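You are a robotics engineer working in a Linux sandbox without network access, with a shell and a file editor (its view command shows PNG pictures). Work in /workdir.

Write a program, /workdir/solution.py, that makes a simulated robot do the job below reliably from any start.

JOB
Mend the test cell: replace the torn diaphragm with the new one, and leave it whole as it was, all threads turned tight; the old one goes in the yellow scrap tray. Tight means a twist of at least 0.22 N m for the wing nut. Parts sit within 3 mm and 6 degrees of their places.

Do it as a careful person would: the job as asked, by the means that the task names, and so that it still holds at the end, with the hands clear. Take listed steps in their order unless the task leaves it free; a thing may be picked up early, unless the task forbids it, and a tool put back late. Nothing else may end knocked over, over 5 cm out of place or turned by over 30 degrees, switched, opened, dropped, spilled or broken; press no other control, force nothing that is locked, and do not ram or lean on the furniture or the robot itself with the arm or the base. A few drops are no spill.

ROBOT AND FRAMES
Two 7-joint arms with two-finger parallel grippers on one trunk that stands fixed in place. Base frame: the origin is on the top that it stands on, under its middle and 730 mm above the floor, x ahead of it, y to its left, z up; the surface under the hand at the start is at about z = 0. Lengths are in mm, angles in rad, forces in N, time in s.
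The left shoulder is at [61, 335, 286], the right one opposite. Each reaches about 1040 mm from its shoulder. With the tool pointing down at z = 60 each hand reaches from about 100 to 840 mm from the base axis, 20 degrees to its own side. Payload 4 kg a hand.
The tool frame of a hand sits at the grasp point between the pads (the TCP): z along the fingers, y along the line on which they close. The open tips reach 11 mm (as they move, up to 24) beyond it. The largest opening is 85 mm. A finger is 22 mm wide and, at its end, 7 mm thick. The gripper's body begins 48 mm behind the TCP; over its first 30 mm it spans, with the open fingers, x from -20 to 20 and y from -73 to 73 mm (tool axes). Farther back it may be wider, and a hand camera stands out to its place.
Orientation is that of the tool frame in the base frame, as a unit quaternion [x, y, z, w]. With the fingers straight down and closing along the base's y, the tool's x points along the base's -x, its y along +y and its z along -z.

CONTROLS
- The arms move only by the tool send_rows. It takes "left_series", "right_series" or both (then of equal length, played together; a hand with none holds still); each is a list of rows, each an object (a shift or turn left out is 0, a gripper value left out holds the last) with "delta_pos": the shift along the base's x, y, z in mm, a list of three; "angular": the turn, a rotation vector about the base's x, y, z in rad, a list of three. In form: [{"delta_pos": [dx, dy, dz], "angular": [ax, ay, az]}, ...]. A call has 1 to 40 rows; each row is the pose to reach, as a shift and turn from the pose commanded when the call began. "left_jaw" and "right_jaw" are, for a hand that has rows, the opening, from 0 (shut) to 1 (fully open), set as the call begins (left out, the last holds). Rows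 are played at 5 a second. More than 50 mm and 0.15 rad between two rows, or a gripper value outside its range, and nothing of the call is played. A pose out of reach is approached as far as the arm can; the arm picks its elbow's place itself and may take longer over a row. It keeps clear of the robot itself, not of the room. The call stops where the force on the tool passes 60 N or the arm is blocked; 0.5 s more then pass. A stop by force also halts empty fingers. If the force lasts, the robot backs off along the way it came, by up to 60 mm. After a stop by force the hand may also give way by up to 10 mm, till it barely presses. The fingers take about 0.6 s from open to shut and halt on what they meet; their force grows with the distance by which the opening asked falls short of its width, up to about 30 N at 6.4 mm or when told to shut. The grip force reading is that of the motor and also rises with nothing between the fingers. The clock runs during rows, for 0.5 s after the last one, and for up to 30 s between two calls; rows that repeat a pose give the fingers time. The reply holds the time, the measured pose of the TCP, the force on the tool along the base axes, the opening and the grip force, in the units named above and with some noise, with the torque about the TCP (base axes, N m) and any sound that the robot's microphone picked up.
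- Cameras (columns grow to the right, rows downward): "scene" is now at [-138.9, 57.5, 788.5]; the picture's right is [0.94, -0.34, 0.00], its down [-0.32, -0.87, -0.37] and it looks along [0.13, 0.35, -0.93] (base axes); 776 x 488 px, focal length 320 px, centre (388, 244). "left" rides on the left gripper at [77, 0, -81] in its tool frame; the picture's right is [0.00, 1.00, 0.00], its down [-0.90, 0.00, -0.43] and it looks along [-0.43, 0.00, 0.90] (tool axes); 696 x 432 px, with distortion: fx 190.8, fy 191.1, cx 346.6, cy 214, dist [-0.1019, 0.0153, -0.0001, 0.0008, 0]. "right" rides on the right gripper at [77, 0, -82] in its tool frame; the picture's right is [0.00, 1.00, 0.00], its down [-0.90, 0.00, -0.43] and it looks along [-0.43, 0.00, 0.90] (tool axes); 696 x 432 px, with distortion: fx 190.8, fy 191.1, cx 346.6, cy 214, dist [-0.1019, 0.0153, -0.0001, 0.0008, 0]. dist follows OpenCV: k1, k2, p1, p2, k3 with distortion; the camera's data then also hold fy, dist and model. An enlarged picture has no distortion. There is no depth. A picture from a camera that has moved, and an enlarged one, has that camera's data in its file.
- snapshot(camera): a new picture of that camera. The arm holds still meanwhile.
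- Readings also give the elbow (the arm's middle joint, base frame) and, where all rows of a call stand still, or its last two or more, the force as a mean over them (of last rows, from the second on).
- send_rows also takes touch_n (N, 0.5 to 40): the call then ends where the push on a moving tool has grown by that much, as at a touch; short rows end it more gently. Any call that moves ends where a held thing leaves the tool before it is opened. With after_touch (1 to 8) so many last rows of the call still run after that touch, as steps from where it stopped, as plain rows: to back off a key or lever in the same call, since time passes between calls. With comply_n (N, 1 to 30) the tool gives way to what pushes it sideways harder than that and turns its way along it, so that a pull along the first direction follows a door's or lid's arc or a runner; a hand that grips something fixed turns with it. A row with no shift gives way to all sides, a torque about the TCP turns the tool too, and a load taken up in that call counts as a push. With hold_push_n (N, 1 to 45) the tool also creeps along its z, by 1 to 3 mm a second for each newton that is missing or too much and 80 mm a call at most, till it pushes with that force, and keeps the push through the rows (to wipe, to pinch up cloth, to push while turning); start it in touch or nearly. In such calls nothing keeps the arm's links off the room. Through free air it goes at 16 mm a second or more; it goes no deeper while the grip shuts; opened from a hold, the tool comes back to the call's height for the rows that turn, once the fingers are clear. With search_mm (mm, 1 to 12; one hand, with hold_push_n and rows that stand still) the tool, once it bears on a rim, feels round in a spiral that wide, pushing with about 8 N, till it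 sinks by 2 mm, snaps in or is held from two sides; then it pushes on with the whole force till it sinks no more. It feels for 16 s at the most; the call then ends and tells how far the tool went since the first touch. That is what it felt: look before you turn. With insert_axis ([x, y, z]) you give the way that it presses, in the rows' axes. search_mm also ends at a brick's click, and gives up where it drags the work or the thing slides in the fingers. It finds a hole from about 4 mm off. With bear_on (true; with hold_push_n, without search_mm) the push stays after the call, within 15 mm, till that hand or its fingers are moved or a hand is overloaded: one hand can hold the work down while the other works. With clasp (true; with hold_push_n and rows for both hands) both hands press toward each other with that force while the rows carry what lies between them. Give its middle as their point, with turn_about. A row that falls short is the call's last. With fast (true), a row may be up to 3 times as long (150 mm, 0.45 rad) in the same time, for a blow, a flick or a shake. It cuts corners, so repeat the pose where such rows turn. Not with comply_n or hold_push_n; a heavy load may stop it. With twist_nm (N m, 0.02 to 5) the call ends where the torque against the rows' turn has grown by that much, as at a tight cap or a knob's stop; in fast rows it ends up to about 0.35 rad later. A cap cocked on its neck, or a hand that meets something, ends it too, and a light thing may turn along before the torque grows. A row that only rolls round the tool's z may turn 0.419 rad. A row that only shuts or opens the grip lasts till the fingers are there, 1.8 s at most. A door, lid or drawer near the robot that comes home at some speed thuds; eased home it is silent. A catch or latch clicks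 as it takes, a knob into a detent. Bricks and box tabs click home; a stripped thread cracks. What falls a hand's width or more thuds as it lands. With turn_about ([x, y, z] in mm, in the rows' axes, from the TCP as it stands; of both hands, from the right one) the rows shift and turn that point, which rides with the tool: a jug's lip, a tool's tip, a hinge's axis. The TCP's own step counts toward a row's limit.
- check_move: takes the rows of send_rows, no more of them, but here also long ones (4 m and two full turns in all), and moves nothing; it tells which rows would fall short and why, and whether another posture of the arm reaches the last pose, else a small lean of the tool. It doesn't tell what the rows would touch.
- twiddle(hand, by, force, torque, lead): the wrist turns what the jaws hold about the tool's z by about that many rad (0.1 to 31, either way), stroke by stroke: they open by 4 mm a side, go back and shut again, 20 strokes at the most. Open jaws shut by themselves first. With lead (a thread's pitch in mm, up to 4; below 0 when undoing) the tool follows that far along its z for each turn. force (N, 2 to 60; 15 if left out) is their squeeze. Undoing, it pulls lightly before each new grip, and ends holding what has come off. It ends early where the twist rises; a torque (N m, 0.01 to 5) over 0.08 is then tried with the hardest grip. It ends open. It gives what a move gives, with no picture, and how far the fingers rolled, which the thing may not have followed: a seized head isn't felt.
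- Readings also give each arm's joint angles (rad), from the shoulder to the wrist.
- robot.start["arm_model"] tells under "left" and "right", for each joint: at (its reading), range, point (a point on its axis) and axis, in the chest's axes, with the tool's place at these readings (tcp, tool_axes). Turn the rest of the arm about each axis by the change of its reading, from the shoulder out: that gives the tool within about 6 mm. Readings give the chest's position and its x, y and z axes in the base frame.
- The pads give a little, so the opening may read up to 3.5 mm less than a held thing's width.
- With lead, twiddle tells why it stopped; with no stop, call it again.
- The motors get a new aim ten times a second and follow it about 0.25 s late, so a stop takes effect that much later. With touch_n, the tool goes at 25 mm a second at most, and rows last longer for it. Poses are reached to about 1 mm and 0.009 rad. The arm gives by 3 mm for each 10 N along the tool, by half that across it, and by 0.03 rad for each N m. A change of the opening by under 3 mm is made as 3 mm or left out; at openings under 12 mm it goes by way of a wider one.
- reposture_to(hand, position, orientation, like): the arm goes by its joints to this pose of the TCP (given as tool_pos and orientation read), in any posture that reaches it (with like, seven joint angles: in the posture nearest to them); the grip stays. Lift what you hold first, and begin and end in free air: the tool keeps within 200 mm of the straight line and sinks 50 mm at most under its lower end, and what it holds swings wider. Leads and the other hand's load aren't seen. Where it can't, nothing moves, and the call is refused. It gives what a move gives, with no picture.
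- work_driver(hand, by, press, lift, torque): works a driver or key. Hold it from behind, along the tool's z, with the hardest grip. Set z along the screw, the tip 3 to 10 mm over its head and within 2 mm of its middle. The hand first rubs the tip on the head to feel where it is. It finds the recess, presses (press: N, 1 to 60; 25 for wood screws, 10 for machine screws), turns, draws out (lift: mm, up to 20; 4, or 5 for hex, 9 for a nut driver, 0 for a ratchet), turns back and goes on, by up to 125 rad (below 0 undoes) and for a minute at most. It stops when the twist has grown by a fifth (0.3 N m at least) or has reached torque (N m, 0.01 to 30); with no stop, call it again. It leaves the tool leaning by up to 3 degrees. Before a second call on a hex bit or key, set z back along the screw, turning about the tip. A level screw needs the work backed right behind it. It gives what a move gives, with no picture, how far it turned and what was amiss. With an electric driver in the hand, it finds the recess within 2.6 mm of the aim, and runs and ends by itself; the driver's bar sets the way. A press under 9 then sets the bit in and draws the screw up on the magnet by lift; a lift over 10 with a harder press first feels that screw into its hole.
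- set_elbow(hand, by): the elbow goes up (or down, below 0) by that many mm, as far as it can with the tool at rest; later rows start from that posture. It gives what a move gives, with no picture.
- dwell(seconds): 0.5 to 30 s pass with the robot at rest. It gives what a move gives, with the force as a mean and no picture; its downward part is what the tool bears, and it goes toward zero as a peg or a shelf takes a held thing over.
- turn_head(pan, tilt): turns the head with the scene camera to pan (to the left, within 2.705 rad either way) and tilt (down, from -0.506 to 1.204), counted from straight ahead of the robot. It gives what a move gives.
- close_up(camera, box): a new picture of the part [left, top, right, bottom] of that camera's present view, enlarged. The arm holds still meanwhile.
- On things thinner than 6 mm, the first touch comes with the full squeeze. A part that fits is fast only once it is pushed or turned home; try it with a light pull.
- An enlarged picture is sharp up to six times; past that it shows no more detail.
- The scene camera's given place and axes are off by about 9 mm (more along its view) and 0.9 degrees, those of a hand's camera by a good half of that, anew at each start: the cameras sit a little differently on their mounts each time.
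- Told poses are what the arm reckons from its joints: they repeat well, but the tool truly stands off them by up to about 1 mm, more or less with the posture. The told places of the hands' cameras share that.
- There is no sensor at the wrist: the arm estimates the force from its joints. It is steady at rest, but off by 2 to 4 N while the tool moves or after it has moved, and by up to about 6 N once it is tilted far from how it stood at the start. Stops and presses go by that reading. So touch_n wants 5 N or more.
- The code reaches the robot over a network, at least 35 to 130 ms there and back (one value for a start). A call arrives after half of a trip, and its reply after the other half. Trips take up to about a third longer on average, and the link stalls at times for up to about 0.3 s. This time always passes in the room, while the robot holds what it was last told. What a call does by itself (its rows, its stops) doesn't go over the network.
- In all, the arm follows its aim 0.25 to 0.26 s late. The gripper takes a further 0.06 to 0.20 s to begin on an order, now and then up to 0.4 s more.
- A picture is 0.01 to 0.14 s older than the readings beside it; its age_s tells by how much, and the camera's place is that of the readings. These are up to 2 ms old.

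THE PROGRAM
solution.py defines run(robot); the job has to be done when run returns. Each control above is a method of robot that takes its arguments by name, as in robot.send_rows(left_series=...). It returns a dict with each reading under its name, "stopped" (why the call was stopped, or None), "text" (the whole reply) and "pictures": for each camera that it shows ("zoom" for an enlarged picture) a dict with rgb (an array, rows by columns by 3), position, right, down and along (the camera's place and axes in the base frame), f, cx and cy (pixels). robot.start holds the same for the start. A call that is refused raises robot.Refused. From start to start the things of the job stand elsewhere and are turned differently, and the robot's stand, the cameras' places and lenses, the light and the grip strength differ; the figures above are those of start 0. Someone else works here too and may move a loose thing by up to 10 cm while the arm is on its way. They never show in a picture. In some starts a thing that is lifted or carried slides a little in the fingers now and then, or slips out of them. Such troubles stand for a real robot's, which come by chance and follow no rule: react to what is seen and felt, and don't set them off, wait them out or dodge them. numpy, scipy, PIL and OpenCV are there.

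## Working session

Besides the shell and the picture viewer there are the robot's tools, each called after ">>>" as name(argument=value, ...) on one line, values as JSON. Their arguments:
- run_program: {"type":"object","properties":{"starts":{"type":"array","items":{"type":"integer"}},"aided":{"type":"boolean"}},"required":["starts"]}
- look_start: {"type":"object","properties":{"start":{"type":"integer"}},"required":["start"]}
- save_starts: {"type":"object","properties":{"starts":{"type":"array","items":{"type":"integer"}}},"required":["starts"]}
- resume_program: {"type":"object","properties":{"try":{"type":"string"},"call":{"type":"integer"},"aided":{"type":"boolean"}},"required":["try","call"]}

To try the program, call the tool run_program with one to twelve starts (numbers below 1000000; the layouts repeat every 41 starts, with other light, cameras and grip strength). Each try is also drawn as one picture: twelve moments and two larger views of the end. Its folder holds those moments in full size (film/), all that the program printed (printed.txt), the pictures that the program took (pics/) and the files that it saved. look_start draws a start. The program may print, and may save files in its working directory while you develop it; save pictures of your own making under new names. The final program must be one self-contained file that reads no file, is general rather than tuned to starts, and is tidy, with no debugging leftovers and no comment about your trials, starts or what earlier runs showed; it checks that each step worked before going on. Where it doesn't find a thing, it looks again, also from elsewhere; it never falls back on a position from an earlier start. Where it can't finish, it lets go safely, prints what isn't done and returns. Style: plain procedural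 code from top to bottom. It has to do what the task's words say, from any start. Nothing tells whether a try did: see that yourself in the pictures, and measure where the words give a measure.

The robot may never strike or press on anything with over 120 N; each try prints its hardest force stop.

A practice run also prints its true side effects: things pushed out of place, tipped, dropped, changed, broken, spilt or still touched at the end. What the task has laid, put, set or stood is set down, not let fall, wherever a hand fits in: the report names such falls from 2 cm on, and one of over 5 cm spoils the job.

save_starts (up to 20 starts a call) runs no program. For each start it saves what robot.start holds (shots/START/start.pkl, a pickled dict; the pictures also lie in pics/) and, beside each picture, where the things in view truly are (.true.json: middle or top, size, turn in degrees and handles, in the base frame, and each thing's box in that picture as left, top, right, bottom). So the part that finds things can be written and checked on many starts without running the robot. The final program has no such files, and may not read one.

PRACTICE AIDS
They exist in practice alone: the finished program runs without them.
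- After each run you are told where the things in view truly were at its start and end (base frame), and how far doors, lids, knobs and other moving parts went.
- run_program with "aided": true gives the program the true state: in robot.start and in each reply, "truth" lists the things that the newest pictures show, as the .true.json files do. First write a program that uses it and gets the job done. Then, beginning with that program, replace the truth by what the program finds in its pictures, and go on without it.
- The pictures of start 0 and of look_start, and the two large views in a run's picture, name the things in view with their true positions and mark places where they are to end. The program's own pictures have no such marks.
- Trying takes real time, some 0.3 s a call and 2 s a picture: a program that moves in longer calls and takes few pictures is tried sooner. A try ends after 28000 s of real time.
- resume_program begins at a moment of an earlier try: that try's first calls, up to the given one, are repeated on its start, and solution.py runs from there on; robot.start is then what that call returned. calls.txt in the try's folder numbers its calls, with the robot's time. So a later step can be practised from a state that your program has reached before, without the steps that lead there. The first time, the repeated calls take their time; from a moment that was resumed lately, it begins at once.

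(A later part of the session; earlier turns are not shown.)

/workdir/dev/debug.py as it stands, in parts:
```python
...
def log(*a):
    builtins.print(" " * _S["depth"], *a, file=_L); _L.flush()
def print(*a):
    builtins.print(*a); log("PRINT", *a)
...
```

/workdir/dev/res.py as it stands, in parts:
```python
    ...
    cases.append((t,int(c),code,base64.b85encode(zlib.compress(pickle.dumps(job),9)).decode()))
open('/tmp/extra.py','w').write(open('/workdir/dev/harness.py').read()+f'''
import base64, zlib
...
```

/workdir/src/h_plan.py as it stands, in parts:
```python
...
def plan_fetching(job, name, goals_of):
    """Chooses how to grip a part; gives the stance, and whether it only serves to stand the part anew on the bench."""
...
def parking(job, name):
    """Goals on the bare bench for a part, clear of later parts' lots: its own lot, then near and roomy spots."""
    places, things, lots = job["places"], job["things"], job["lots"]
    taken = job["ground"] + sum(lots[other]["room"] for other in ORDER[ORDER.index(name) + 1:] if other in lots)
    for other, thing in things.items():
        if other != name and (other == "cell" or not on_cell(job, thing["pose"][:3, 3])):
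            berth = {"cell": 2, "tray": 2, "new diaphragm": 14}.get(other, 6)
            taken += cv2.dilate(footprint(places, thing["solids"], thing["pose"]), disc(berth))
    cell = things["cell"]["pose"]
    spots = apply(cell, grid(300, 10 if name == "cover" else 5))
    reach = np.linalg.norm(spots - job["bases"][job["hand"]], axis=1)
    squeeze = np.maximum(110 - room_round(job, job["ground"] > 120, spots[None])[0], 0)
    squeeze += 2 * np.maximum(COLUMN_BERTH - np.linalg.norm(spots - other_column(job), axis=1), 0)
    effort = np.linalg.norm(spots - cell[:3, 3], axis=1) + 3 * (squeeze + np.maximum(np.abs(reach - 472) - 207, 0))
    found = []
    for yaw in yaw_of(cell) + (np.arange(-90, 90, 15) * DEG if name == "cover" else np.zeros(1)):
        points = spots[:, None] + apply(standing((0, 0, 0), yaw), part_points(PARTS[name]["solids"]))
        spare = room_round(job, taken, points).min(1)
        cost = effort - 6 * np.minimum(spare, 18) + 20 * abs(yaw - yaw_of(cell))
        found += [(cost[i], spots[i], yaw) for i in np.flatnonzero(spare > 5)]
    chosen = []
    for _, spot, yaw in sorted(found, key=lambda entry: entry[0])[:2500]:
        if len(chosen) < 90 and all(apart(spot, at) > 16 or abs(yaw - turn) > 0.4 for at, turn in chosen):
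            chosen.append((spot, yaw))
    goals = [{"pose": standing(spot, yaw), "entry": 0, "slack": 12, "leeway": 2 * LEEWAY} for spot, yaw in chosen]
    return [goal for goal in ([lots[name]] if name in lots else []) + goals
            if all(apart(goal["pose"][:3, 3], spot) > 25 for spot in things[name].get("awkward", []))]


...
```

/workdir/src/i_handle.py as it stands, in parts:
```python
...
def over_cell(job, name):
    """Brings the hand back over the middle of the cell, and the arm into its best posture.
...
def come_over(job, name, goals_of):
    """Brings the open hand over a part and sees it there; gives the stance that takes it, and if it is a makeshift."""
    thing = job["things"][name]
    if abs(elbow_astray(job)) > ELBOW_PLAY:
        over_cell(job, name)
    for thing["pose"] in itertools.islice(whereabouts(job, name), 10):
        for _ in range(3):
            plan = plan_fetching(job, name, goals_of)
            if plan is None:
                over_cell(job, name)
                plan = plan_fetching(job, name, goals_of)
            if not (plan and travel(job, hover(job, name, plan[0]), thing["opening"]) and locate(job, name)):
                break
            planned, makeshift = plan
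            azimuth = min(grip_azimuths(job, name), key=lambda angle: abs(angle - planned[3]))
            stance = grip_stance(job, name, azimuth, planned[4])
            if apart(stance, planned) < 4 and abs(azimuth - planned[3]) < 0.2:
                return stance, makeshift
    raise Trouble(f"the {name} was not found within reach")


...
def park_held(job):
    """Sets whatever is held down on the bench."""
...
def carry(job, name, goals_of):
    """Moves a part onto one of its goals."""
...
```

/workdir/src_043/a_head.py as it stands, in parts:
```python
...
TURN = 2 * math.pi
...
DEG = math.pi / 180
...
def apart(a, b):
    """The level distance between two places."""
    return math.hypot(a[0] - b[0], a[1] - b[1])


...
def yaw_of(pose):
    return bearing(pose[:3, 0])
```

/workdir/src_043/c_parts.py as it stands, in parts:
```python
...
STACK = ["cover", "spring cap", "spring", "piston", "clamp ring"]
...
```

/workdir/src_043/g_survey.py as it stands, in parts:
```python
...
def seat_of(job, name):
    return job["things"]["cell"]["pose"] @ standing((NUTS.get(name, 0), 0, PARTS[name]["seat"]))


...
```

```bash
cd /workdir; sed -n 122,182p runs/048_start275/log.txt | cut -c1-330; sed -n 1,48p runs/048_start275/log.txt | cut -c1-200
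```

```text
  < pick ['cover', 'spot'] #733 False  checks 62 cpu 9.0
  > pick ['cover', 'spot'] #733
      #734 CHK 19 [ 16.85 206.22 138.  ] az15 lean0 right hand would fall short: row 4, 5, 15, 16, 17, 18, 19 (row 4: the arm would meet the other arm; short by 0.0 mm and 0.07 rad; no clear posture reaches the last pose from here; it does with the tool turned by [0.244, 0.07, 0.0] rad about the base axes)
      #736 CHK 34 [ 16.85 206.22 138.  ] az120 lean0 right hand would fall short: row 4, 5, 6, 7, 8, 9, 10, 11, 12, 13, 14, 15, 16, 17, 18, 19, 20, 21, 22, 23, 24, 25, 26, 27, 28, 29, 30, 31, 32, 33, 34 (row 4: the arm would meet the other arm; short by 0.0 mm and 0.14 rad; another posture of the arm reaches the
      #737 CHK 36 [ 16.85 206.22 138.  ] az135 lean0 right hand would fall short: row 4, 5, 6, 7, 8, 9, 10, 11, 12, 13, 14, 15, 16, 17, 18, 19, 20, 21, 22, 23, 24, 25, 26, 27, 28, 29, 30, 31, 32, 33, 34, 35, 36 (row 4: the arm would meet the other arm; short by 0.0 mm and 0.14 rad; another posture of the arm rea
      #740 CHK 36 [ 16.85 206.22 138.  ] az-180 lean0 right hand would fall short: row 3, 4, 5, 6, 7, 8, 9, 10, 11, 12, 13, 14, 15, 16, 17, 18, 19, 20, 21, 22, 23, 24, 25, 26, 27, 28, 29, 30, 31, 32, 33, 34, 35, 36 (row 3: the arm would meet the other arm; short by 0.0 mm and 0.087 rad; another posture of the arm
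      #742 CHK 19 [ 16.85 208.72 138.  ] az15 lean0 right hand would fall short: row 4, 5, 15, 16, 17, 18, 19 (row 4: the arm would meet the other arm; short by 0.0 mm and 0.07 rad; no clear posture reaches the last pose from here; it does with the tool turned by [0.244, 0.07, 0.0] rad about the base axes)
      #744 CHK 34 [ 16.85 208.72 138.  ] az120 lean0 right hand would fall short: row 4, 5, 6, 7, 8, 9, 10, 11, 12, 13, 14, 15, 16, 17, 18, 19, 20, 21, 22, 23, 24, 25, 26, 27, 28, 29, 30, 31, 32, 33, 34 (row 4: the arm would meet the other arm; short by 0.0 mm and 0.14 rad; another posture of the arm reaches the
      #748 CHK 34 [ 18.1  204.05 142.19] az120 lean8 right hand would fall short: row 4, 5, 6, 7, 8, 9, 10, 11, 12, 13, 14, 15, 16, 17, 18, 19, 20, 21, 22, 23, 24, 25, 26, 27, 28, 29, 30, 31, 32, 33, 34 (row 4: the arm would meet the other arm; short by 0.0 mm and 0.14 rad; another posture of the arm reaches the
      #750 CHK 36 [ 18.62 204.45 142.19] az135 lean8 right hand would fall short: row 4, 5, 6, 7, 8, 9, 10, 11, 12, 13, 14, 15, 16, 17, 18, 19, 20, 21, 22, 23, 24, 25, 26, 27, 28, 29, 30, 31, 32, 33, 34, 35, 36 (row 4: the arm would meet the other arm; short by 0.0 mm and 0.14 rad; another posture of the arm rea
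      #751 CHK 38 [ 19.01 204.97 142.19] az150 lean8 right hand would fall short: row 4, 5, 6, 7, 8, 9, 10, 11, 12, 13, 14, 15, 16, 17, 18, 19, 20, 21, 22, 23, 24, 25, 26, 27, 28, 29, 30, 31, 32, 33, 34, 35, 36, 37, 38 (row 4: the arm would meet the other arm; short by 0.0 mm and 0.157 rad; another posture of th
      #752 CHK 35 [ 19.27 205.57 142.19] az165 lean8 right hand would fall short: row 3, 4, 5, 6, 7, 8, 9, 10, 11, 12, 13, 14, 15, 16, 17, 18, 19, 20, 21, 22, 23, 24, 25, 26, 27, 28, 29, 30, 31, 32, 33, 34, 35 (row 3: the arm would meet the other arm; short by 0.0 mm and 0.07 rad; another posture of the arm reac
      #753 CHK 36 [ 19.35 206.22 142.19] az-180 lean8 right hand would fall short: row 3, 4, 5, 6, 7, 8, 9, 10, 11, 12, 13, 14, 15, 16, 17, 18, 19, 20, 21, 22, 23, 24, 25, 26, 27, 28, 29, 30, 31, 32, 33, 34, 35, 36 (row 3: the arm would meet the other arm; short by 0.0 mm and 0.07 rad; another posture of the arm 
      #754 CHK 27 [ 16.2  206.3  142.19] az75 lean8 right hand would fall short: row 4, 5, 6, 7, 8, 9, 10, 11, 12, 13, 14, 15, 16, 17, 18, 19, 20, 21, 22, 23, 24, 25, 26, 27 (row 4: the arm would meet the other arm; short by 0.0 mm and 0.122 rad; no clear posture reaches the last pose from here; it does with th
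      #757 CHK 34 [ 18.1  206.55 142.19] az120 lean8 right hand would fall short: row 4, 5, 6, 7, 8, 9, 10, 11, 12, 13, 14, 15, 16, 17, 18, 19, 20, 21, 22, 23, 24, 25, 26, 27, 28, 29, 30, 31, 32, 33, 34 (row 4: the arm would meet the other arm; short by 0.0 mm and 0.14 rad; another posture of the arm reaches the
      #759 CHK 18 [ 19.35 206.22 142.19] az0 lean8 right hand would fall short: row 15, 16 (row 15: the arm would meet the other arm; short by 27.0 mm and 0.0 rad; another posture of the arm reaches the last pose)
      #765 CHK 19 [ 19.27 209.37 142.19] az15 lean8 right hand would fall short: row 4, 5, 6, 14, 15, 16, 17, 18, 19 (row 4: the arm would meet the other arm; short by 1.0 mm and 0.105 rad; no clear posture reaches the last pose from here; it does with the tool turned by [0.244, 0.07, -0.035] rad about the base
      #766 CHK 18 [ 19.35 208.72 142.19] az0 lean8 right hand would fall short: row 15, 16, 17 (row 15: the arm would meet the other arm; short by 25.0 mm and 0.0 rad; another posture of the arm reaches the last pose)
      #769 CHK 28 [ 15.64 201.72 145.85] az75 lean15 right hand would fall short: row 8, 9, 10, 11, 12, 13, 14, 15, 16, 17, 18, 19, 20, 21, 22, 23, 24, 25, 26, 27, 28 (row 8: the arm would meet the other arm; short by 0.0 mm and 0.052 rad; another posture of the arm reaches the last pose)
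      #771 CHK 30 [ 16.85 201.56 145.85] az90 lean15 right hand would fall short: row 4, 5, 6, 7, 8, 9, 10, 11, 12, 13, 14, 15, 16, 17, 18, 19, 20, 21, 22 (row 4: the arm would meet the other arm; short by 0.0 mm and 0.07 rad; another posture of the arm reaches the last pose)
      #774 CHK 34 [ 19.17 202.19 145.85] az120 lean15 right hand would fall short: row 4, 5, 6, 7, 8, 9, 10, 11, 12, 13, 14, 15, 16, 17, 18, 19, 20, 21, 22, 23, 24, 25, 26, 27, 28, 29, 30, 31, 32, 33, 34 (row 4: the arm would meet the other arm; short by 0.0 mm and 0.122 rad; another posture of the arm reaches th
      #776 CHK 36 [ 20.14 202.93 145.85] az135 lean15 right hand would fall short: row 4, 5, 6, 7, 8, 9, 10, 11, 12, 13, 14, 15, 16, 17, 18, 19, 20, 21, 22, 23, 24, 25, 26, 27, 28, 29, 30, 31, 32, 33, 34, 35, 36 (row 4: the arm would meet the other arm; short by 0.0 mm and 0.122 rad; another posture of the arm re
      #777 CHK 38 [ 20.88 203.89 145.85] az150 lean15 right hand would fall short: row 4, 5, 6, 7, 8, 9, 10, 11, 12, 13, 14, 15, 16, 17, 18, 19, 20, 21, 22, 23, 24, 25, 26, 27, 28, 29, 30, 31, 32, 33, 34, 35, 36, 37, 38 (row 4: the arm would meet the other arm; short by 0.0 mm and 0.14 rad; another posture of the
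      #778 CHK 35 [ 21.35 205.02 145.85] az165 lean15 right hand would fall short: row 3, 4, 5, 6, 7, 8, 9, 10, 11, 12, 13, 14, 15, 16, 17, 18, 19, 20, 21, 22, 23, 24, 25, 26, 27, 28, 29, 30, 31, 32, 33, 34, 35 (row 3: the arm would meet the other arm; short by 0.0 mm and 0.052 rad; another posture of the arm rea
      #779 CHK 36 [ 21.5  206.22 145.85] az-180 lean15 right hand would fall short: row 3, 4, 5, 6, 7, 8, 9, 10, 11, 12, 13, 14, 15, 16, 17, 18, 19, 20, 21, 22, 23, 24, 25, 26, 27, 28, 29, 30, 31, 32, 33, 34, 35, 36 (row 3: the arm would meet the other arm; short by 0.0 mm and 0.07 rad; no clear posture reaches th
      #781 CHK 19 [ 21.5  206.22 145.85] az0 lean15 right hand would fall short: row 4, 5, 6, 7, 8, 9, 10, 11, 15, 16, 17, 18, 19 (row 4: the arm would meet the other arm; short by 3.0 mm and 0.14 rad; no clear posture reaches the last pose from here; it does with the tool turned by [0.244, 0.0, -0.07] rad abou
      #787 CHK 19 [ 21.5  208.72 145.85] az0 lean15 right hand would fall short: row 4, 5, 6, 7, 8, 9, 10, 11, 12, 13, 14, 15, 16, 17, 18, 19 (row 4: the arm would meet the other arm; short by 3.0 mm and 0.14 rad; no clear posture reaches the last pose from here; it does with the tool turned by [0.244, 0.0, -0.
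      #795 CHK 20 [ 23.36 204.48 149.52] az-15 lean22 right hand would fall short: row 3, 4, 5 (row 3: the arm would meet the other arm; short by 1.0 mm and 0.087 rad; another posture of the arm reaches the last pose)
      #799 CHK 20 [ 23.36 206.98 149.52] az-15 lean22 right hand would fall short: row 3, 4, 5 (row 3: the arm would meet the other arm; short by 1.0 mm and 0.087 rad; another posture of the arm reaches the last pose)
      #803 CHK 26 [ 12.35 198.43 153.71] az60 lean30 right hand would fall short: row 12, 13, 14, 15, 16, 17, 18, 19, 20, 21, 22, 23, 25, 26 (row 12: the arm would meet the robot's body; short by 28.0 mm and 0.017 rad; no clear posture reaches the last pose from here; it does with the tool turned by [0.105, 0.19
      #805 CHK 28 [ 14.52 197.53 153.71] az75 lean30 right hand would fall short: row 15, 16, 17, 18, 19, 20, 21, 22, 23 (row 15: the arm would meet the robot's body; short by 25.0 mm and 0.0 rad; another posture of the arm reaches the last pose)
   < plan_taking ['cover'] #810 False  checks 77 cpu 1.2
      #811 CHK 19 [ 16.85 206.22 138.  ] az15 lean0 right hand would fall short: row 4, 5, 15, 16, 17, 18, 19 (row 4: the arm would meet the other arm; short by 0.0 mm and 0.07 rad; no clear posture reaches the last pose from here; it does with the tool turned by [0.244, 0.07, 0.0] rad about the base axes)
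   < plan_taking ['cover'] #813 (array([ 16.85, 209.72,  39.  ,   0.  ,   0.  ]), array([ 14.65, 210.46,  39.  ,   0.  ,  -0.  ]))  checks 3 cpu 0.1
     #814 send1 t784 [ 17.  210.8 138. ] az0.3 F [0.5, -0.1, -0.1] Tz -0.08 o 65.5 e591 j3 -0.51 j7 -1.93  
   < locate ['cover'] #815 0.512 q [0.51, 0.51, 0.33] at [ 16.59 209.75  -0.  ] err [ 0.59 -1.25 -0.  ] yaw -45.8 true 135.0 tilt 0/0.0 checks 0 cpu 1.7
     #816 send2 t787 [ 16.5 210.   69.8] az-0.2 F [1.1, 0.4, 0.0] Tz 0.05 o 65.5 e563 j3 -0.48 j7 -2.00  
     #817 send3 t788 [ 16.7 208.9  58.3] az0.3 F [0.2, -0.3, 0.3] Tz 0.13 o 65.5 e558 j3 -0.48 j7 -1.99 {'touch_n': 12} 
     #818 send4 t790 [ 16.4 209.9  39.9] az-0.2 F [-0.1, -0.5, -0.1] Tz -0.01 o 65.5 e550 j3 -0.46 j7 -2.01 {'touch_n': 12} 
     #819 send3 t792 [ 16.4 209.9  40. ] az-0.2 F [-0.5, -1.3, 1.8] Tz 0.04 o 43.5 e550 j3 -0.46 j7 -2.01  
   < note_grip ['cover'] #820 False in hand [ 0.04 -0.   40.  ] n317 checks 0 cpu 0.2
     #821 send3 t793 [ 17.  209.7 138.3] az-0.2 F [0.8, 0.1, -2.6] Tz 0.03 o 43.5 e591 j3 -0.53 j7 -1.96  
   > bring ['cover', 'parking'] #821
      #822 CHK 37 [191.48 337.63 138.12] az106 lean0 right hand would fall short: row 35, 36 (row 35: the arm would meet the other arm; short by 7.0 mm and 0.0 rad; another posture of the arm reaches the last pose)
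      #823 CHK 33 [191.37 338.   138.12] az-74 lean0 right hand would fall short: row 18, 31, 32 (row 18: the arm would meet the other arm; short by 6.0 mm and 0.035 rad; another posture of the arm reaches the last pose)
    > over_cell ['cover'] #823
       #825 send5 t797 [155.8 153.9 137.7] az-0.2 F [0.5, 0.6, -3.1] Tz 0.0 o 43.5 e617 j3 -0.53 j7 -1.70  
       #826 send6 t798 [156.8 154.2 138.9] az43.5 F [0.5, -0.2, -3.4] Tz -0.01 o 43.5 e603 j3 -0.73 j7 -1.06  
    < over_cell ['cover'] #826 False  checks 1 cpu 0.1
      #827 CHK 29 [191.48 337.63 138.12] az106 lean0 right hand would fall short: row 27, 28 (row 27: the arm would meet the other arm; short by 5.0 mm and 0.0 rad; another posture of the arm reaches the last pose)
      #828 CHK 37 [191.37 338.   138.12] az-74 lean0 right hand would fall short: row 22, 29, 34, 35, 36 (row 22: the arm would meet the other arm; short by 8.0 mm and 0.07 rad; another posture of the arm reaches the last pose)
   < bring ['cover', 'parking'] #828 False  checks 5 cpu 1.9
 PRINT TROUBLE -110 88 75 there is no room to stand the cover anew
 > bring ['cover', 'parking'] #828
    #829 CHK 29 [191.48 337.63 138.12] az106 lean0 right hand would fall short: row 27, 28 (row 27: the arm would meet the other arm; short by 5.0 mm and 0.0 rad; another posture of the arm reaches the last pose)
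    #830 CHK 37 [191.37 338.   138.12] az-74 lean0 right hand would fall short: row 22, 29, 34, 35, 36 (row 22: the arm would meet the other arm; short by 8.0 mm and 0.07 rad; another posture of the arm reaches the last pose)
  > over_cell ['cover'] #830
  < over_cell ['cover'] #831 False  checks 1 cpu 0.0
    #832 CHK 29 [191.48 337.63 138.12] az106 lean0 right hand would fall short: row 27, 28 (row 27: the arm would meet the other arm; short by 5.0 mm and 0.0 rad; another posture of the arm reaches the last pose)
    #833 CHK 37 [191.37 338.   138.12] az-74 lean0 right hand would fall short: row 22, 29, 34, 35, 36 (row 22: the arm would meet the other arm; short by 8.0 mm and 0.07 rad; another posture of the arm reaches the last pose)
 < bring ['cover', 'parking'] #833 False  checks 5 cpu 1.8
 ######## SHOVE -110 88 75
 > carry ['cover', 'spot'] #483
  > pick ['cover', 'spot'] #483
      #514 CHK 24 [-64.25 151.04 149.52] az75 lean22 right hand would fall short: row 8, 9, 10, 11, 12, 13, 14, 15, 16, 17, 18, 19, 20, 21, 22, 23, 24 (row 8: the arm would meet the robot's body; shor
      #515 CHK 24 [-65.88 151.71 149.52] az60 lean22 right hand would fall short: row 8, 9, 10, 11, 12, 13, 14, 15, 16, 17, 18, 19, 20, 21, 22, 23, 24 (row 8: the arm would meet the robot's body; shor
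      #516 CHK 24 [-62.5  150.81 149.52] az90 lean22 right hand would fall short: row 8, 9, 10, 11, 12, 13, 14, 15, 16, 17, 18, 19, 20, 21, 22, 23, 24 (row 8: the arm would meet the robot's body; shor
      #518 CHK 26 [-60.76 151.04 149.52] az105 lean22 right hand would fall short: row 15, 16, 17, 18, 19, 20 (row 15: the arm would meet the robot's body; short by 27.0 mm and 0.0 rad; no clear postu
      #525 CHK 24 [-59.13 163.39 149.52] az60 lean22 right hand would fall short: row 13, 14, 15, 16, 17 (row 13: the arm would meet the other arm; short by 25.0 mm and 0.0 rad; another posture of the
      #526 CHK 24 [-57.74 162.32 149.52] az45 lean22 right hand would fall short: row 15 (row 15: the arm would meet the other arm; short by 5.0 mm and 0.0 rad; another posture of the arm reaches the 
      #532 CHK 24 [-67.   149.76 153.71] az60 lean30 right hand would fall short: row 7, 8, 9, 10, 11, 12, 13, 14, 15, 16, 17, 18, 19, 20, 21, 22, 23, 24 (row 7: the arm would meet the robot's body; s
      #533 CHK 24 [-68.87 151.19 153.71] az45 lean30 right hand would fall short: row 8, 9, 10, 11, 12, 13, 14, 15, 16, 17, 18, 19, 20, 21, 22, 23, 24 (row 8: the arm would meet the robot's body; shor
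      #540 CHK 24 [-58.   165.35 153.71] az60 lean30 right hand would fall short: row 6, 7, 8, 9, 10, 11, 12, 13, 14, 15, 16, 17, 18, 19, 20, 21, 22, 23, 24 (row 6: the arm would meet the other arm; s
      #541 CHK 24 [-56.14 163.92 153.71] az45 lean30 right hand would fall short: row 7, 8, 9, 10, 11, 12, 13, 14, 15, 16, 17, 18, 19, 20, 21, 22, 23, 24 (row 7: the arm would meet the other arm; shor
      #542 CHK 24 [-54.71 162.05 153.71] az30 lean30 right hand would fall short: row 12, 13, 14, 15, 16, 17, 18 (row 12: the arm would meet the other arm; short by 9.0 mm and 0.0 rad; another posture
      #547 CHK 24 [-58.   167.85 153.71] az60 lean30 right hand would fall short: row 6, 7, 8, 9, 10, 11, 12, 13, 14, 15, 16, 17, 18, 19, 20, 21, 22, 23, 24 (row 6: the arm would meet the other arm; s
      #548 CHK 24 [-56.14 166.42 153.71] az45 lean30 right hand would fall short: row 7, 8, 9, 10, 11, 12, 13, 14, 15, 16, 17, 18, 19, 20, 21, 22, 23, 24 (row 7: the arm would meet the other arm; shor
      #549 CHK 24 [-54.71 164.55 153.71] az30 lean30 right hand would fall short: row 12, 13, 14, 15, 16, 17, 18 (row 12: the arm would meet the other arm; short by 9.0 mm and 0.0 rad; another posture
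   < plan_taking ['cover'] #551 False  checks 68 cpu 1.1
   < plan_taking ['cover'] #553 (array([-62.5 , 161.05,  39.  ,   1.31,   0.  ]), array([-63.13, 160.97,  39.  ,   1.31,  -0.  ]))  checks 2 cpu 0.0
     #554 send1 t687 [156.9 153.7 139.1] az45.2 F [-0.5, 0.3, -0.9] Tz -0.01 o 50.4 e599 j3 -0.78 j7 -1.06  
     #555 send6 t690 [-62.  160.8 138.2] az74.8 F [0.4, 0.9, -1.1] Tz 0.07 o 65.2 e581 j3 -0.86 j7 -1.03  
      #556 TRUTH wing nut [242.0, 318.0, 14.0] yaw -15.0 tilt 0
      #556 TRUTH hose plug [440.0, 669.0, 8.0] yaw 122.0 tilt 90
   < locate ['cover'] #556 0.601 q [0.59, 0.6, 0.37] at [-62.59 161.12   0.  ] err [ 1.41 -0.88  0.  ] yaw 75.0 true -105.0 tilt 0/0.0 checks 0 cpu 0.7
     #557 send2 t692 [-63.  161.5  68.9] az75.3 F [-0.2, 0.2, -0.6] Tz 0.13 o 65.2 e549 j3 -0.81 j7 -1.09  
     #558 send2 t694 [-62.3 161.2  58.9] az74.8 F [0.5, 0.3, -0.3] Tz 0.01 o 65.2 e547 j3 -0.79 j7 -1.12 {'touch_n': 12} 
     #559 send4 t695 [-62.8 161.6  39.9] az75.0 F [-0.3, 0.5, -1.0] Tz 0.04 o 65.2 e535 j3 -0.77 j7 -1.12 {'touch_n': 12} 
     #560 send3 t696 [-62.7 161.4  39.6] az75.0 F [-0.5, 1.1, -0.8] Tz 0.04 o 44.1 e535 j3 -0.77 j7 -1.12  
   < note_grip ['cover'] #561 False in hand [-0.1  0.  39.6] n246 checks 0 cpu 0.1
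     #562 send3 t698 [-63.2 160.9 137.9] az75.0 F [0.8, 0.3, -3.7] Tz 0.0 o 44.1 e579 j3 -0.88 j7 -1.04  
   > bring ['cover', 'parking'] #562
      #564 send9 t702 [-34.9 175.8 137.8] az14.9 F [-1.2, 0.5, -4.0] Tz -0.01 o 44.1 e600 j3 -0.61 j7 -1.85  
    > lower_onto [] #564
     < measure_sag [] #565 False cover in hand [-0.1  0.  39.6] err [ 0.79 -0.16  0.2 ] yaw 14.9 true -165.0 tilt 0/0.3 checks 0 cpu 0.1
     < measure_twist [] #565 0.0  checks 0 cpu 0.9
       #566 send2 t704 [-34.5 174.5  59.8] az15.1 F [0.3, 0.3, -3.1] Tz -0.02 o 44.1 e568 j3 -0.56 j7 -1.92  
       #567 send2 t705 [-34.3 175.1  52.1] az15.1 F [0.0, -0.4, -2.7] Tz 0.22 o 44.1 e563 j3 -0.55 j7 -1.92 {'touch_n': 12} 
       #568 send2 t706 [-34.4 176.1  46.1] az15.1 F [0.6, -0.2, -2.8] Tz 0.01 o 44.1 e561 j3 -0.54 j7 -1.93 {'touch_n': 12} 
       #569 send9 t708 [-34.6 175.4  39.5] az15.1 F [-0.7, 0.7, -1.3] Tz 0.11 o 44.1 e558 j3 -0.53 j7 -1.94 {'touch_n': 6} stopped in row 8 (right hand): the force on the tool changed by as much as wa
    < lower_onto [] #569 True off goal [ 0.2   0.43 -0.1 ] checks 0 cpu 1.0
   < bring ['cover', 'parking'] #569 [-34.85 175.11   0.  ]  checks 1 cpu 2.6
   > release ['cover'] #569
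      #570 send3 t710 [-34.6 175.5  39.5] az15.1 F [-0.8, 1.0, 0.8] Tz 0.11 o 65.5 e558 j3 -0.53 j7 -1.94  
      #571 send3 t711 [-34.9 175.4 137.3] az15.2 F [-0.4, -0.1, -0.5] Tz -0.06 o 65.5 e601 j3 -0.59 j7 -1.84  
       #572 TRUTH cell cover [-35.0, 176.0, 19.0] yaw -165.0 tilt 0
    < locate ['cover'] #572 0.615 q [0.61, 0.43, 0.39] at [-34.19 175.01   0.  ] err [ 0.81 -0.99  0.  ] yaw 15.4 true -165.0 tilt 0/0.0 checks 0 cpu 0.8
   < release ['cover'] #572 True  checks 0 cpu 0.8
  < pick ['cover', 'spot'] #572 False  checks 71 cpu 6.9
```

```bash
cd /workdir; cat src/f_arm.py
```

```text
# ----------------------------------------------------------------- the arm
# A stance is five numbers: the TCP's place, the azimuth of the camera's side of the hand,
# and how far the fingers lean toward that side.

STILL = [{"delta_pos": [0.0, 0.0, 0.0]}]
SIDES = {"right": 1, "left": -1}
WRIST = 310.0
SHOULDER = 286.0
CLEAR = 150.0
LOOKOUT = 240.0
COLUMN_BERTH = 180.0
ELBOW_PLAY = 0.3


class Trouble(Exception):
    """A step that can't be finished."""


def order(job, control, **arguments):
    reply = getattr(job["robot"], control)(**arguments)
    job["readings"].update(reply)
    return reply


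def reading(job, name):
    return job["readings"][job["hand"] + "_" + name]


def tool_pose(job):
    return pose_of(reading(job, "tool_pos"), Rotation.from_quat(reading(job, "orientation")).as_rotvec())


def tool_at(stance):
    return standing(stance[:3], stance[3]) @ pose_of(turn=(0, -stance[4], 0)) @ np.diag([1.0, -1, -1, 1])


def arm_bearing(job, place):
    return bearing(place[:3] - job["bases"][job["hand"]])


def easy_azimuth(job, place):
    return arm_bearing(job, place) - SIDES[job["hand"]] * 35 * DEG


def stance_now(job):
    """The present stance, with the azimuth counted the way the wrist is wound."""
    tool = tool_pose(job)
    wound = arm_bearing(job, tool[:3, 3]) + SIDES[job["hand"]] * reading(job, "joint angles")[6]
    azimuth = wound + wrap(bearing(tool[:3, 1]) + TURN / 4 - wound)
    return np.r_[tool[:3, 3], azimuth, math.asin(tool[:3, 2] @ heading(azimuth))]


def at_height(stance, height):
    return np.r_[stance[:2], height, stance[3:]]


def other_column(job):
    return next(base for hand, base in job["bases"].items() if hand != job["hand"])


def round_the_column(job, start, goal):
    """The stances after the start on a line to a goal, bent where it would pass close to the other arm's column."""
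    foot, length, way = other_column(job), apart(start, goal), []
    for share in np.linspace(0, 1, int(length / 50) + 2)[1:-1]:
        stance = start + share * (goal - start)
        least = min(COLUMN_BERTH, apart(start, foot) + 0.6 * share * length,
                    apart(goal, foot) + 0.6 * (1 - share) * length)
        if apart(stance, foot) < least:
            way.append(np.r_[foot[:2] + least * unit(stance[:2] - foot[:2]), stance[2:]])
    return way + [goal]


def between(job, stances, step, turn):
    """The stances after the first on a way through all of them, at most a step and a turn apart."""
    way = [stances[0]]
    for start, goal in zip(stances, stances[1:]):
        for corner in round_the_column(job, start, goal):
            change = corner - way[-1]
            count = max(1, math.ceil(np.linalg.norm(change[:3]) / step), math.ceil(math.hypot(*change[3:]) / turn))
            way += [corner - change * left / count for left in range(count)[::-1]]
    return way[1:]


def rows_through(job, stances):
    now, rows, last = tool_pose(job), [], np.zeros(3)
    for stance in stances:
        tool = tool_at(stance)
        turn = Rotation.from_matrix(tool[:3, :3] @ now[:3, :3].T).as_rotvec()
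        last = min((turn, turn - TURN * unit(turn)), key=lambda vector: np.linalg.norm(vector - last))
        rows.append({"delta_pos": (tool[:3, 3] - now[:3, 3]).tolist(), "angular": last.tolist()})
    return rows


def straight_rows(shift, step=45.0):
    count = max(1, math.ceil(np.linalg.norm(shift) / step))
    return [{"delta_pos": (shift * (i + 1) / count).tolist()} for i in range(count)]


def rolling_rows(roll, lift=0.0):
    """Rows that ease into and out of a roll about the upright, which keeps the hand on its axis."""
    count = max(2, math.ceil(abs(roll) / 0.16))
    shares = (1 - np.cos(np.arange(1, count + 1) * math.pi / count)) / 2
    return [{"delta_pos": [0.0, 0.0, lift * share], "angular": [0.0, 0.0, roll * share]} for share in shares]


def follow_held(job):
    """Keeps track of the carried part."""
    name = job["held"]["name"]
    thing = job["things"][name]
    thing["pose"] = tool_pose(job) @ job["held"]["pose"]
    if reading(job, "opening") < job["held"]["opening"] - 4:
        print(f"The {name} has slipped out of the fingers.")
        thing.update(pose=fallen_pose(job, name, thing["pose"]), lost=True)
        job["held"] = None


def send(job, rows, opening=None, **options):
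    """Plays rows on the working hand; tells whether the call was stopped."""
    options[job["hand"] + "_series"] = rows
    if opening is not None:
        options[job["hand"] + "_jaw"] = min(1.0, opening / 85)
    stopped = order(job, "send_rows", **options)["stopped"]
    if job["held"]:
        follow_held(job)
    return bool(stopped)


def reachable(job, stances, leeway=0.0):
    """Whether the arm can go through the stances, with some leeway to all sides at the last two."""
    spare = [stance + np.r_[leeway * heading(i * QUARTER), 0, 0]
             for stance in stances[:-3:-1] for i in range(4) if leeway]
    ways = (between(job, [stance_now(job)] + stances + spare, 30 * size, 0.12 * size) for size in 1.2 ** np.arange(30))
    rows = rows_through(job, next(way for way in ways if len(way) <= 40))
    try:
        return not any("fall short" in key for key in job["robot"].check_move(**{job["hand"] + "_series": rows}))
    except job["robot"].Refused:
        return False


def arrived(job, goal, slack=3.0):
    miss = stance_now(job) - goal
    return np.linalg.norm(miss[:3]) < slack and math.hypot(*miss[3:]) < 0.02 + slack / 100


def keep_elbow_up(job):
    if reading(job, "elbow")[2] < 440:
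        with contextlib.suppress(job["robot"].Refused):
            order(job, "set_elbow", hand=job["hand"], by=80)


def glide(job, goal, opening=None, step=45.0, **options):
    """Moves to a stance; tells whether the hand got there."""
    way = between(job, [stance_now(job), goal], step, 0.13)
    for piece in np.array_split(way, math.ceil(len(way) / 16)):
        if send(job, rows_through(job, piece), opening, **options) or not arrived(job, piece[-1], 10):
            break
    return arrived(job, goal)


def rise(job, height):
    now = stance_now(job)
    return now[2] > height - 3 or glide(job, at_height(now, height))


def travel(job, goal, opening=None):
    """Goes up, across and down to a stance in free air, or back if it falls short; tells whether the hand got there."""
    if not rise(job, min(goal[2], CLEAR)):
        return False
    start = stance_now(job)
    glide(job, at_height(goal, max(goal[2], start[2] if apart(goal, start) > 150 else 0)), opening)
    keep_elbow_up(job)
    if arrived(job, goal) or (apart(goal, stance_now(job)) < 25 and glide(job, goal)):
        return True
    glide(job, at_height(start, max(start[2], stance_now(job)[2])))
    return False


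def elbow_astray(job):
    """How far the third joint is from the arm's best posture, with the elbow away from the robot's middle."""
    stance = stance_now(job)
    roll = stance[3] - easy_azimuth(job, stance)
    return reading(job, "joint angles")[2] + 0.65 * SIDES[job["hand"]] + 0.27 * roll


def swing_elbow_out(job):
    if abs(elbow_astray(job)) > ELBOW_PLAY and rise(job, LOOKOUT):
        joints = np.array(reading(job, "joint angles")) - 1.75 * elbow_astray(job) * np.eye(7)[2]
        with contextlib.suppress(job["robot"].Refused):
            order(job, "reposture_to", hand=job["hand"], position=list(reading(job, "tool_pos")),
                  orientation=list(reading(job, "orientation")), like=joints.tolist())


def feel_down(job, goal, heights):
    """Comes down by stages at these heights over a stance, which keeps the joints' play taken up.

    Tells whether nothing was in the way and nothing slipped out of the fingers."""
    held, stages = job["held"], [at_height(goal, goal[2] + height) for height in heights]
    glide(job, stages[0])
    for stage in stages[1:]:
        if not any(job["held"] is held and glide(job, stage, step=step, touch_n=12) for step in (5, 2)):
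            return False
    return job["held"] is held


def press_down(job, height, force):
    """Sinks slowly to a height of the TCP; tells whether it touched something before."""
    depth = min(58.0, max(1.0, stance_now(job)[2] - height))
    return send(job, straight_rows(-depth * UP, 1.5), touch_n=force)


def take_view(job, middle=None, half=0.0):
    """A picture of the hand camera: its whole view, or enlarged round a point."""
    if middle is None:
        picture = order(job, "snapshot", camera=job["hand"])["pictures"][job["hand"]]
        job["lens"] = dict(view_of(picture), pose=inverse(tool_pose(job)) @ view_of(picture)["told"])
    else:
        lens = dict(job["lens"], pose=tool_pose(job) @ job["lens"]["pose"] @ job["mount"])
        size = np.array(lens["rgb"].shape[1::-1], float)
        reach = min(200.0, max(36.0, half * pixels_per_mm(lens, middle)))
        pixel = np.clip(project(lens, middle), reach, size - reach)
        box = np.r_[pixel - reach, pixel + reach].tolist()
        picture = order(job, "close_up", camera=job["hand"], box=box)["pictures"]["zoom"]
    return dict(view_of(picture, job["mount"]), fingers=[(fingers(reading(job, "opening")), tool_pose(job))])
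```

```bash
cd /workdir; python3 - <<'E'
p='src/h_plan.py'; s=open(p).read()
old='''    return [goal for goal in ([lots[name]] if name in lots else []) + goals
            if all(apart(goal["pose"][:3, 3], spot) > 25 for spot in things[name].get("awkward", []))]
'''
new='''    return sorted(([lots[name]] if name in lots else []) + goals,
                  key=lambda goal: any(apart(goal["pose"][:3, 3], at) < 25 for at in things[name].get("awkward", [])))
'''
assert old in s; open(p,'w').write(s.replace(old,new))
p='src/i_handle.py'; s=open(p).read()
old='''            if plan is None:
                over_cell(job, name)
                plan = plan_fetching(job, name, goals_of)
'''
new='''            if plan is None:
                thing.setdefault("awkward", [])
                over_cell(job, name)
                plan = plan_fetching(job, name, goals_of)
'''
assert old in s; open(p,'w').write(s.replace(old,new))
p='dev/harness.py'; s=open(p).read()
s+='''
def seen(job):
    for n in STACK: job["things"][n].setdefault("first seen", seat_of(job, n)[:3, 3])
def seat_cover(job):
    thing = job["things"]["cover"]; log("######## SEAT")
    try:
        carry(job, "cover", seat)
        print("SEATED heading %.0f" % (yaw_of(thing["pose"]) / DEG), "awkward", thing.pop("awkward", None))
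    except Trouble as t:
        print("TROUBLE", t); park_held(job)
'''
open(p,'w').write(s)
E
awk 'length>120' src/*.py; cat dev/build.sh; sed -n 1,80p src/a_head.py
```

```text
#!/bin/bash
# build.sh [debug [extra.py]]
cd /workdir
python3 - "$@" <<'PY'
import glob,sys
s="\n\n\n".join(open(f).read().strip("\n") for f in sorted(glob.glob("src/[a-z]_*.py")))+"\n"
if len(sys.argv)>1: s+=open("dev/debug.py").read()
for x in sys.argv[2:]: s+=open(x).read()
open("solution.py","w").write(s)
PY
python3 -c "import ast;ast.parse(open('/workdir/solution.py').read())"; wc -l solution.py
"""Replace the torn diaphragm of the test cell.

One arm does the job while the other stands aside.  Every part is found by
fitting its outline to pictures of the hand camera, on the bench, in the cell
and in the fingers.  Lengths are in mm and angles in rad; a pose is a 4 x 4
matrix in the base frame, and a part's own origin is the middle of its foot.
"""
import contextlib
import itertools
import math

import cv2
import numpy as np
from scipy.optimize import least_squares
from scipy.spatial import ConvexHull
from scipy.spatial.transform import Rotation

UP = np.array([0.0, 0.0, 1.0])
TURN = 2 * math.pi
QUARTER = TURN / 4
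DEG = math.pi / 180


# ---------------------------------------------------------------- geometry

def pose_of(place=(0, 0, 0), turn=(0, 0, 0)):
    pose = np.eye(4)
    pose[:3, :3] = Rotation.from_rotvec(turn).as_matrix()
    pose[:3, 3] = place
    return pose


def standing(place, yaw=0.0):
    return pose_of(place, yaw * UP)


def apply(pose, points):
    return np.asarray(points, float) @ pose[:3, :3].T + pose[:3, 3]


def inverse(pose):
    return np.linalg.inv(pose)


def shifted(pose, shift):
    return pose_of(shift) @ pose


def heading(angle):
    return np.array([math.cos(angle), math.sin(angle), 0.0])


def bearing(vector):
    return math.atan2(vector[1], vector[0])


def wrap(angle, period=TURN):
    return (angle + period / 2) % period - period / 2


def unit(vectors):
    return vectors / np.maximum(np.linalg.norm(vectors, axis=-1, keepdims=True), 1e-9)


def apart(a, b):
    """The level distance between two places."""
    return math.hypot(a[0] - b[0], a[1] - b[1])


def tilt_of(pose):
    return math.acos(min(1.0, max(-1.0, pose[2, 2])))


def yaw_of(pose):
    return bearing(pose[:3, 0])
```

```bash
cd /workdir; grep -n -E "^ ?>|^ ?<|####" runs/047_start275/log.txt | grep -n cover | cut -c1-160; grep -E "TRUTH cell cover|locate \['cover'\]" runs/047_start275/log.txt | cut -c1-200
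```

```text
6:73: < allot_parking [] #93 False {'cover': (array([-63., 161.]), 0), 'clamp ring': (array([252., 122.]), 0), 'second wing nut': (array([145.,  44.]), 0), 'fir
15:272: > carry ['cover', 'parking'] #249
16:308: < carry ['cover', 'parking'] #274 False  checks 4 cpu 7.4
38:605: > carry ['cover', 'seat'] #483
39:633: < carry ['cover', 'seat'] #503 False  checks 3 cpu 3.3
   < locate ['cover'] #258 0.487 q [0.49, 0.33, 0.3, 0.49] at [156.12 153.93  53.  ] err [ 0.12 -2.07  0.  ] yaw 45.0 true -135.0 tilt 0/0.0 checks 0 cpu 1.9
      #274 TRUTH cell cover [-64.0, 162.0, 19.0] yaw -105.0 tilt 0
   < locate ['cover'] #274 0.6 q [0.6, 0.6, 0.34] at [-62.5  161.05   0.  ] err [ 1.5  -0.95  0.  ] yaw 75.1 true -105.0 tilt 0/0.0 checks 0 cpu 0.6
   < locate ['cover'] #487 0.624 q [0.62, 0.62, 0.38] at [-62.94 161.31   0.  ] err [ 1.06 -0.69  0.  ] yaw 75.2 true -105.0 tilt 0/0.0 checks 0 cpu 0.6
   < locate ['cover'] #503 0.457 q [0.46, 0.32, 0.29, 0.47] at [156.13 153.01  53.  ] err [ 0.13 -1.99  0.  ] yaw 45.1 true -135.0 tilt 0/0.0 checks 0 cpu 1.6
```

```bash
cd /workdir; dev/build.sh debug; time (SLIP=0.02 MISS=0.1 timeout 550 python3 dev/mock.py 0 36 | tail -40 | cut -c1-200); grep -c -E "DEBUGERR|Traceback" /tmp/mk/log.txt
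```

```text
1899 solution.py
The first wing nut has slipped out of the fingers.
The test cell is mended and the torn diaphragm lies in the tray.
0 476 107 3132 18.5
The spring has slipped out of the fingers.
The test cell is mended and the torn diaphragm lies in the tray.
36 495 78 3303 18.0
0
real	0m37.408s
user	0m33.048s
sys	0m5.887s
```

```bash
cd /workdir; python3 dev/res.py 047_start275 483 483 "seen(job); t=job['things']['cover']; t['pose']=t['pose']@standing((0,0,0),TURN/2); seat_cover(job)" 048_start275 843 843 "seen(job); t=job['things']['cover']; t['pose']=t['pose']@standing((0,0,0),TURN/2); seat_cover(job)"; ls runs/048_start275/maps.pkl
```

```text
1991 solution.py
runs/048_start275/maps.pkl
```

>>> resume_program(try="047_start275", call=483, aided=true)

```text
start 275: the program ran to its end; ended at 714 s after 41 calls; force stops 0; side effects: none; picture: runs/049_start275/film.png
truly, at the start (base frame, mm): new diaphragm middle [31.0, 178.0, 10.0], turned 30.0 degrees; clamp ring middle [156.0, 156.0, 46.0], turned -135.0 degrees; cell cover middle [156.0, 156.0, 72.0], turned -135.0 degrees; wing nut middle [204.0, 204.0, 75.0], turned -135.0 degrees; wing nut middle [107.0, 107.0, 75.0], turned -135.0 degrees; yellow scrap tray top [322.0, 279.0, 4.0], turned -135.0 degrees; leaflet middle [367.0, 38.0, 133.0], turned -128.0 degrees; air hose middle [388.0, 586.0, 3.0]; hose plug middle [440.0, 669.0, 8.0], turned 122.0 degrees; hose plug middle [471.0, 638.0, 8.0], turned -19.0 degrees; hose plug middle [511.0, 598.0, 8.0], turned 103.0 degrees; air hose middle [459.0, 516.0, 3.0]; hose plug middle [542.0, 567.0, 8.0], turned -32.0 degrees; scrap tray middle [322.0, 279.0, 14.0], turned -135.0 degrees
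truly, at the end (base frame, mm): clamp ring middle [156.0, 156.0, 46.0], turned -136.0 degrees; cell cover middle [156.0, 155.0, 72.0], turned 45.0 degrees; wing nut middle [145.0, 46.0, 14.0], turned -45.0 degrees; wing nut middle [242.0, 318.0, 14.0], turned -15.0 degrees; torn diaphragm middle [323.0, 278.0, 14.0], turned -151.0 degrees; yellow scrap tray top [322.0, 279.0, 4.0], turned -135.0 degrees; leaflet middle [367.0, 38.0, 133.0], turned -128.0 degrees; scrap tray middle [322.0, 279.0, 14.0], turned -135.0 degrees; hose plug middle [440.0, 669.0, 8.0], turned 122.0 degrees
SEATED heading 45 awkward None
```

>>> resume_program(try="048_start275", call=843, aided=true)

```text
start 275: the program ran to its end; ended at 849 s after 28 calls; force stops 0; side effects: none; picture: runs/050_start275/film.png
truly, at the start (base frame, mm): new diaphragm middle [31.0, 178.0, 10.0], turned 30.0 degrees; clamp ring middle [156.0, 156.0, 46.0], turned -135.0 degrees; cell cover middle [156.0, 156.0, 72.0], turned -135.0 degrees; wing nut middle [204.0, 204.0, 75.0], turned -135.0 degrees; wing nut middle [107.0, 107.0, 75.0], turned -135.0 degrees; yellow scrap tray top [322.0, 279.0, 4.0], turned -135.0 degrees; leaflet middle [367.0, 38.0, 133.0], turned -128.0 degrees; air hose middle [388.0, 586.0, 3.0]; hose plug middle [440.0, 669.0, 8.0], turned 122.0 degrees; hose plug middle [471.0, 638.0, 8.0], turned -19.0 degrees; hose plug middle [511.0, 598.0, 8.0], turned 103.0 degrees; air hose middle [459.0, 516.0, 3.0]; hose plug middle [542.0, 567.0, 8.0], turned -32.0 degrees; scrap tray middle [322.0, 279.0, 14.0], turned -135.0 degrees
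truly, at the end (base frame, mm): clamp ring middle [156.0, 156.0, 46.0], turned -136.0 degrees; cell cover middle [155.0, 155.0, 72.0], turned 45.0 degrees; wing nut middle [145.0, 46.0, 14.0], turned -45.0 degrees; wing nut middle [242.0, 318.0, 14.0], turned -15.0 degrees; torn diaphragm middle [323.0, 278.0, 14.0], turned -151.0 degrees; yellow scrap tray top [322.0, 279.0, 4.0], turned -135.0 degrees; leaflet middle [367.0, 38.0, 133.0], turned -128.0 degrees; scrap tray middle [322.0, 279.0, 14.0], turned -135.0 degrees; hose plug middle [440.0, 669.0, 8.0], turned 122.0 degrees
SEATED heading 45 awkward None
```

```bash
cd /workdir; cat >> dev/harness.py <<'E'
def forbid():
    G = globals(); pa = placing_azimuths
    G["placing_azimuths"] = lambda job, name, level, goal: [] if goal.get("period") == TURN else pa(job, name, level, goal)
E
python3 dev/res.py 047_start275 483 483 "seen(job); forbid(); seat_cover(job)" 048_start275 843 843 "seen(job); forbid(); seat_cover(job)"
```

```text
1994 solution.py
```

>>> resume_program(try="047_start275", call=483, aided=true)

```text
start 275: the program ran to its end; ended at 743 s after 110 calls; force stops 0; side effects: none; picture: runs/051_start275/film.png
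truly, at the start (base frame, mm): new diaphragm middle [31.0, 178.0, 10.0], turned 30.0 degrees; clamp ring middle [156.0, 156.0, 46.0], turned -135.0 degrees; cell cover middle [156.0, 156.0, 72.0], turned -135.0 degrees; wing nut middle [204.0, 204.0, 75.0], turned -135.0 degrees; wing nut middle [107.0, 107.0, 75.0], turned -135.0 degrees; yellow scrap tray top [322.0, 279.0, 4.0], turned -135.0 degrees; leaflet middle [367.0, 38.0, 133.0], turned -128.0 degrees; air hose middle [388.0, 586.0, 3.0]; hose plug middle [440.0, 669.0, 8.0], turned 122.0 degrees; hose plug middle [471.0, 638.0, 8.0], turned -19.0 degrees; hose plug middle [511.0, 598.0, 8.0], turned 103.0 degrees; air hose middle [459.0, 516.0, 3.0]; hose plug middle [542.0, 567.0, 8.0], turned -32.0 degrees; scrap tray middle [322.0, 279.0, 14.0], turned -135.0 degrees
truly, at the end (base frame, mm): cell cover middle [156.0, 155.0, 72.0], turned -136.0 degrees; wing nut middle [145.0, 46.0, 14.0], turned -45.0 degrees; wing nut middle [242.0, 318.0, 14.0], turned -15.0 degrees; torn diaphragm middle [323.0, 278.0, 14.0], turned -151.0 degrees; yellow scrap tray top [322.0, 279.0, 4.0], turned -135.0 degrees; leaflet middle [367.0, 38.0, 133.0], turned -128.0 degrees; scrap tray middle [322.0, 279.0, 14.0], turned -135.0 degrees; hose plug middle [440.0, 669.0, 8.0], turned 122.0 degrees
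SEATED heading 45 awkward [array([-63.06, 160.81,  -0.  ])]
```

>>> resume_program(try="048_start275", call=843, aided=true)

```text
start 275: the program ran to its end; ended at 874 s after 128 calls; force stops 0; side effects: none; picture: runs/052_start275/film.png
truly, at the start (base frame, mm): new diaphragm middle [31.0, 178.0, 10.0], turned 30.0 degrees; clamp ring middle [156.0, 156.0, 46.0], turned -135.0 degrees; cell cover middle [156.0, 156.0, 72.0], turned -135.0 degrees; wing nut middle [204.0, 204.0, 75.0], turned -135.0 degrees; wing nut middle [107.0, 107.0, 75.0], turned -135.0 degrees; yellow scrap tray top [322.0, 279.0, 4.0], turned -135.0 degrees; leaflet middle [367.0, 38.0, 133.0], turned -128.0 degrees; air hose middle [388.0, 586.0, 3.0]; hose plug middle [440.0, 669.0, 8.0], turned 122.0 degrees; hose plug middle [471.0, 638.0, 8.0], turned -19.0 degrees; hose plug middle [511.0, 598.0, 8.0], turned 103.0 degrees; air hose middle [459.0, 516.0, 3.0]; hose plug middle [542.0, 567.0, 8.0], turned -32.0 degrees; scrap tray middle [322.0, 279.0, 14.0], turned -135.0 degrees
truly, at the end (base frame, mm): cell cover middle [156.0, 155.0, 72.0], turned -135.0 degrees; wing nut middle [145.0, 46.0, 14.0], turned -45.0 degrees; wing nut middle [242.0, 318.0, 14.0], turned -15.0 degrees; torn diaphragm middle [323.0, 278.0, 14.0], turned -151.0 degrees; yellow scrap tray top [322.0, 279.0, 4.0], turned -135.0 degrees; leaflet middle [367.0, 38.0, 133.0], turned -128.0 degrees; scrap tray middle [322.0, 279.0, 14.0], turned -135.0 degrees; hose plug middle [440.0, 669.0, 8.0], turned 122.0 degrees
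SEATED heading 47 awkward [array([-120.01,  109.36,    0.  ])]
```

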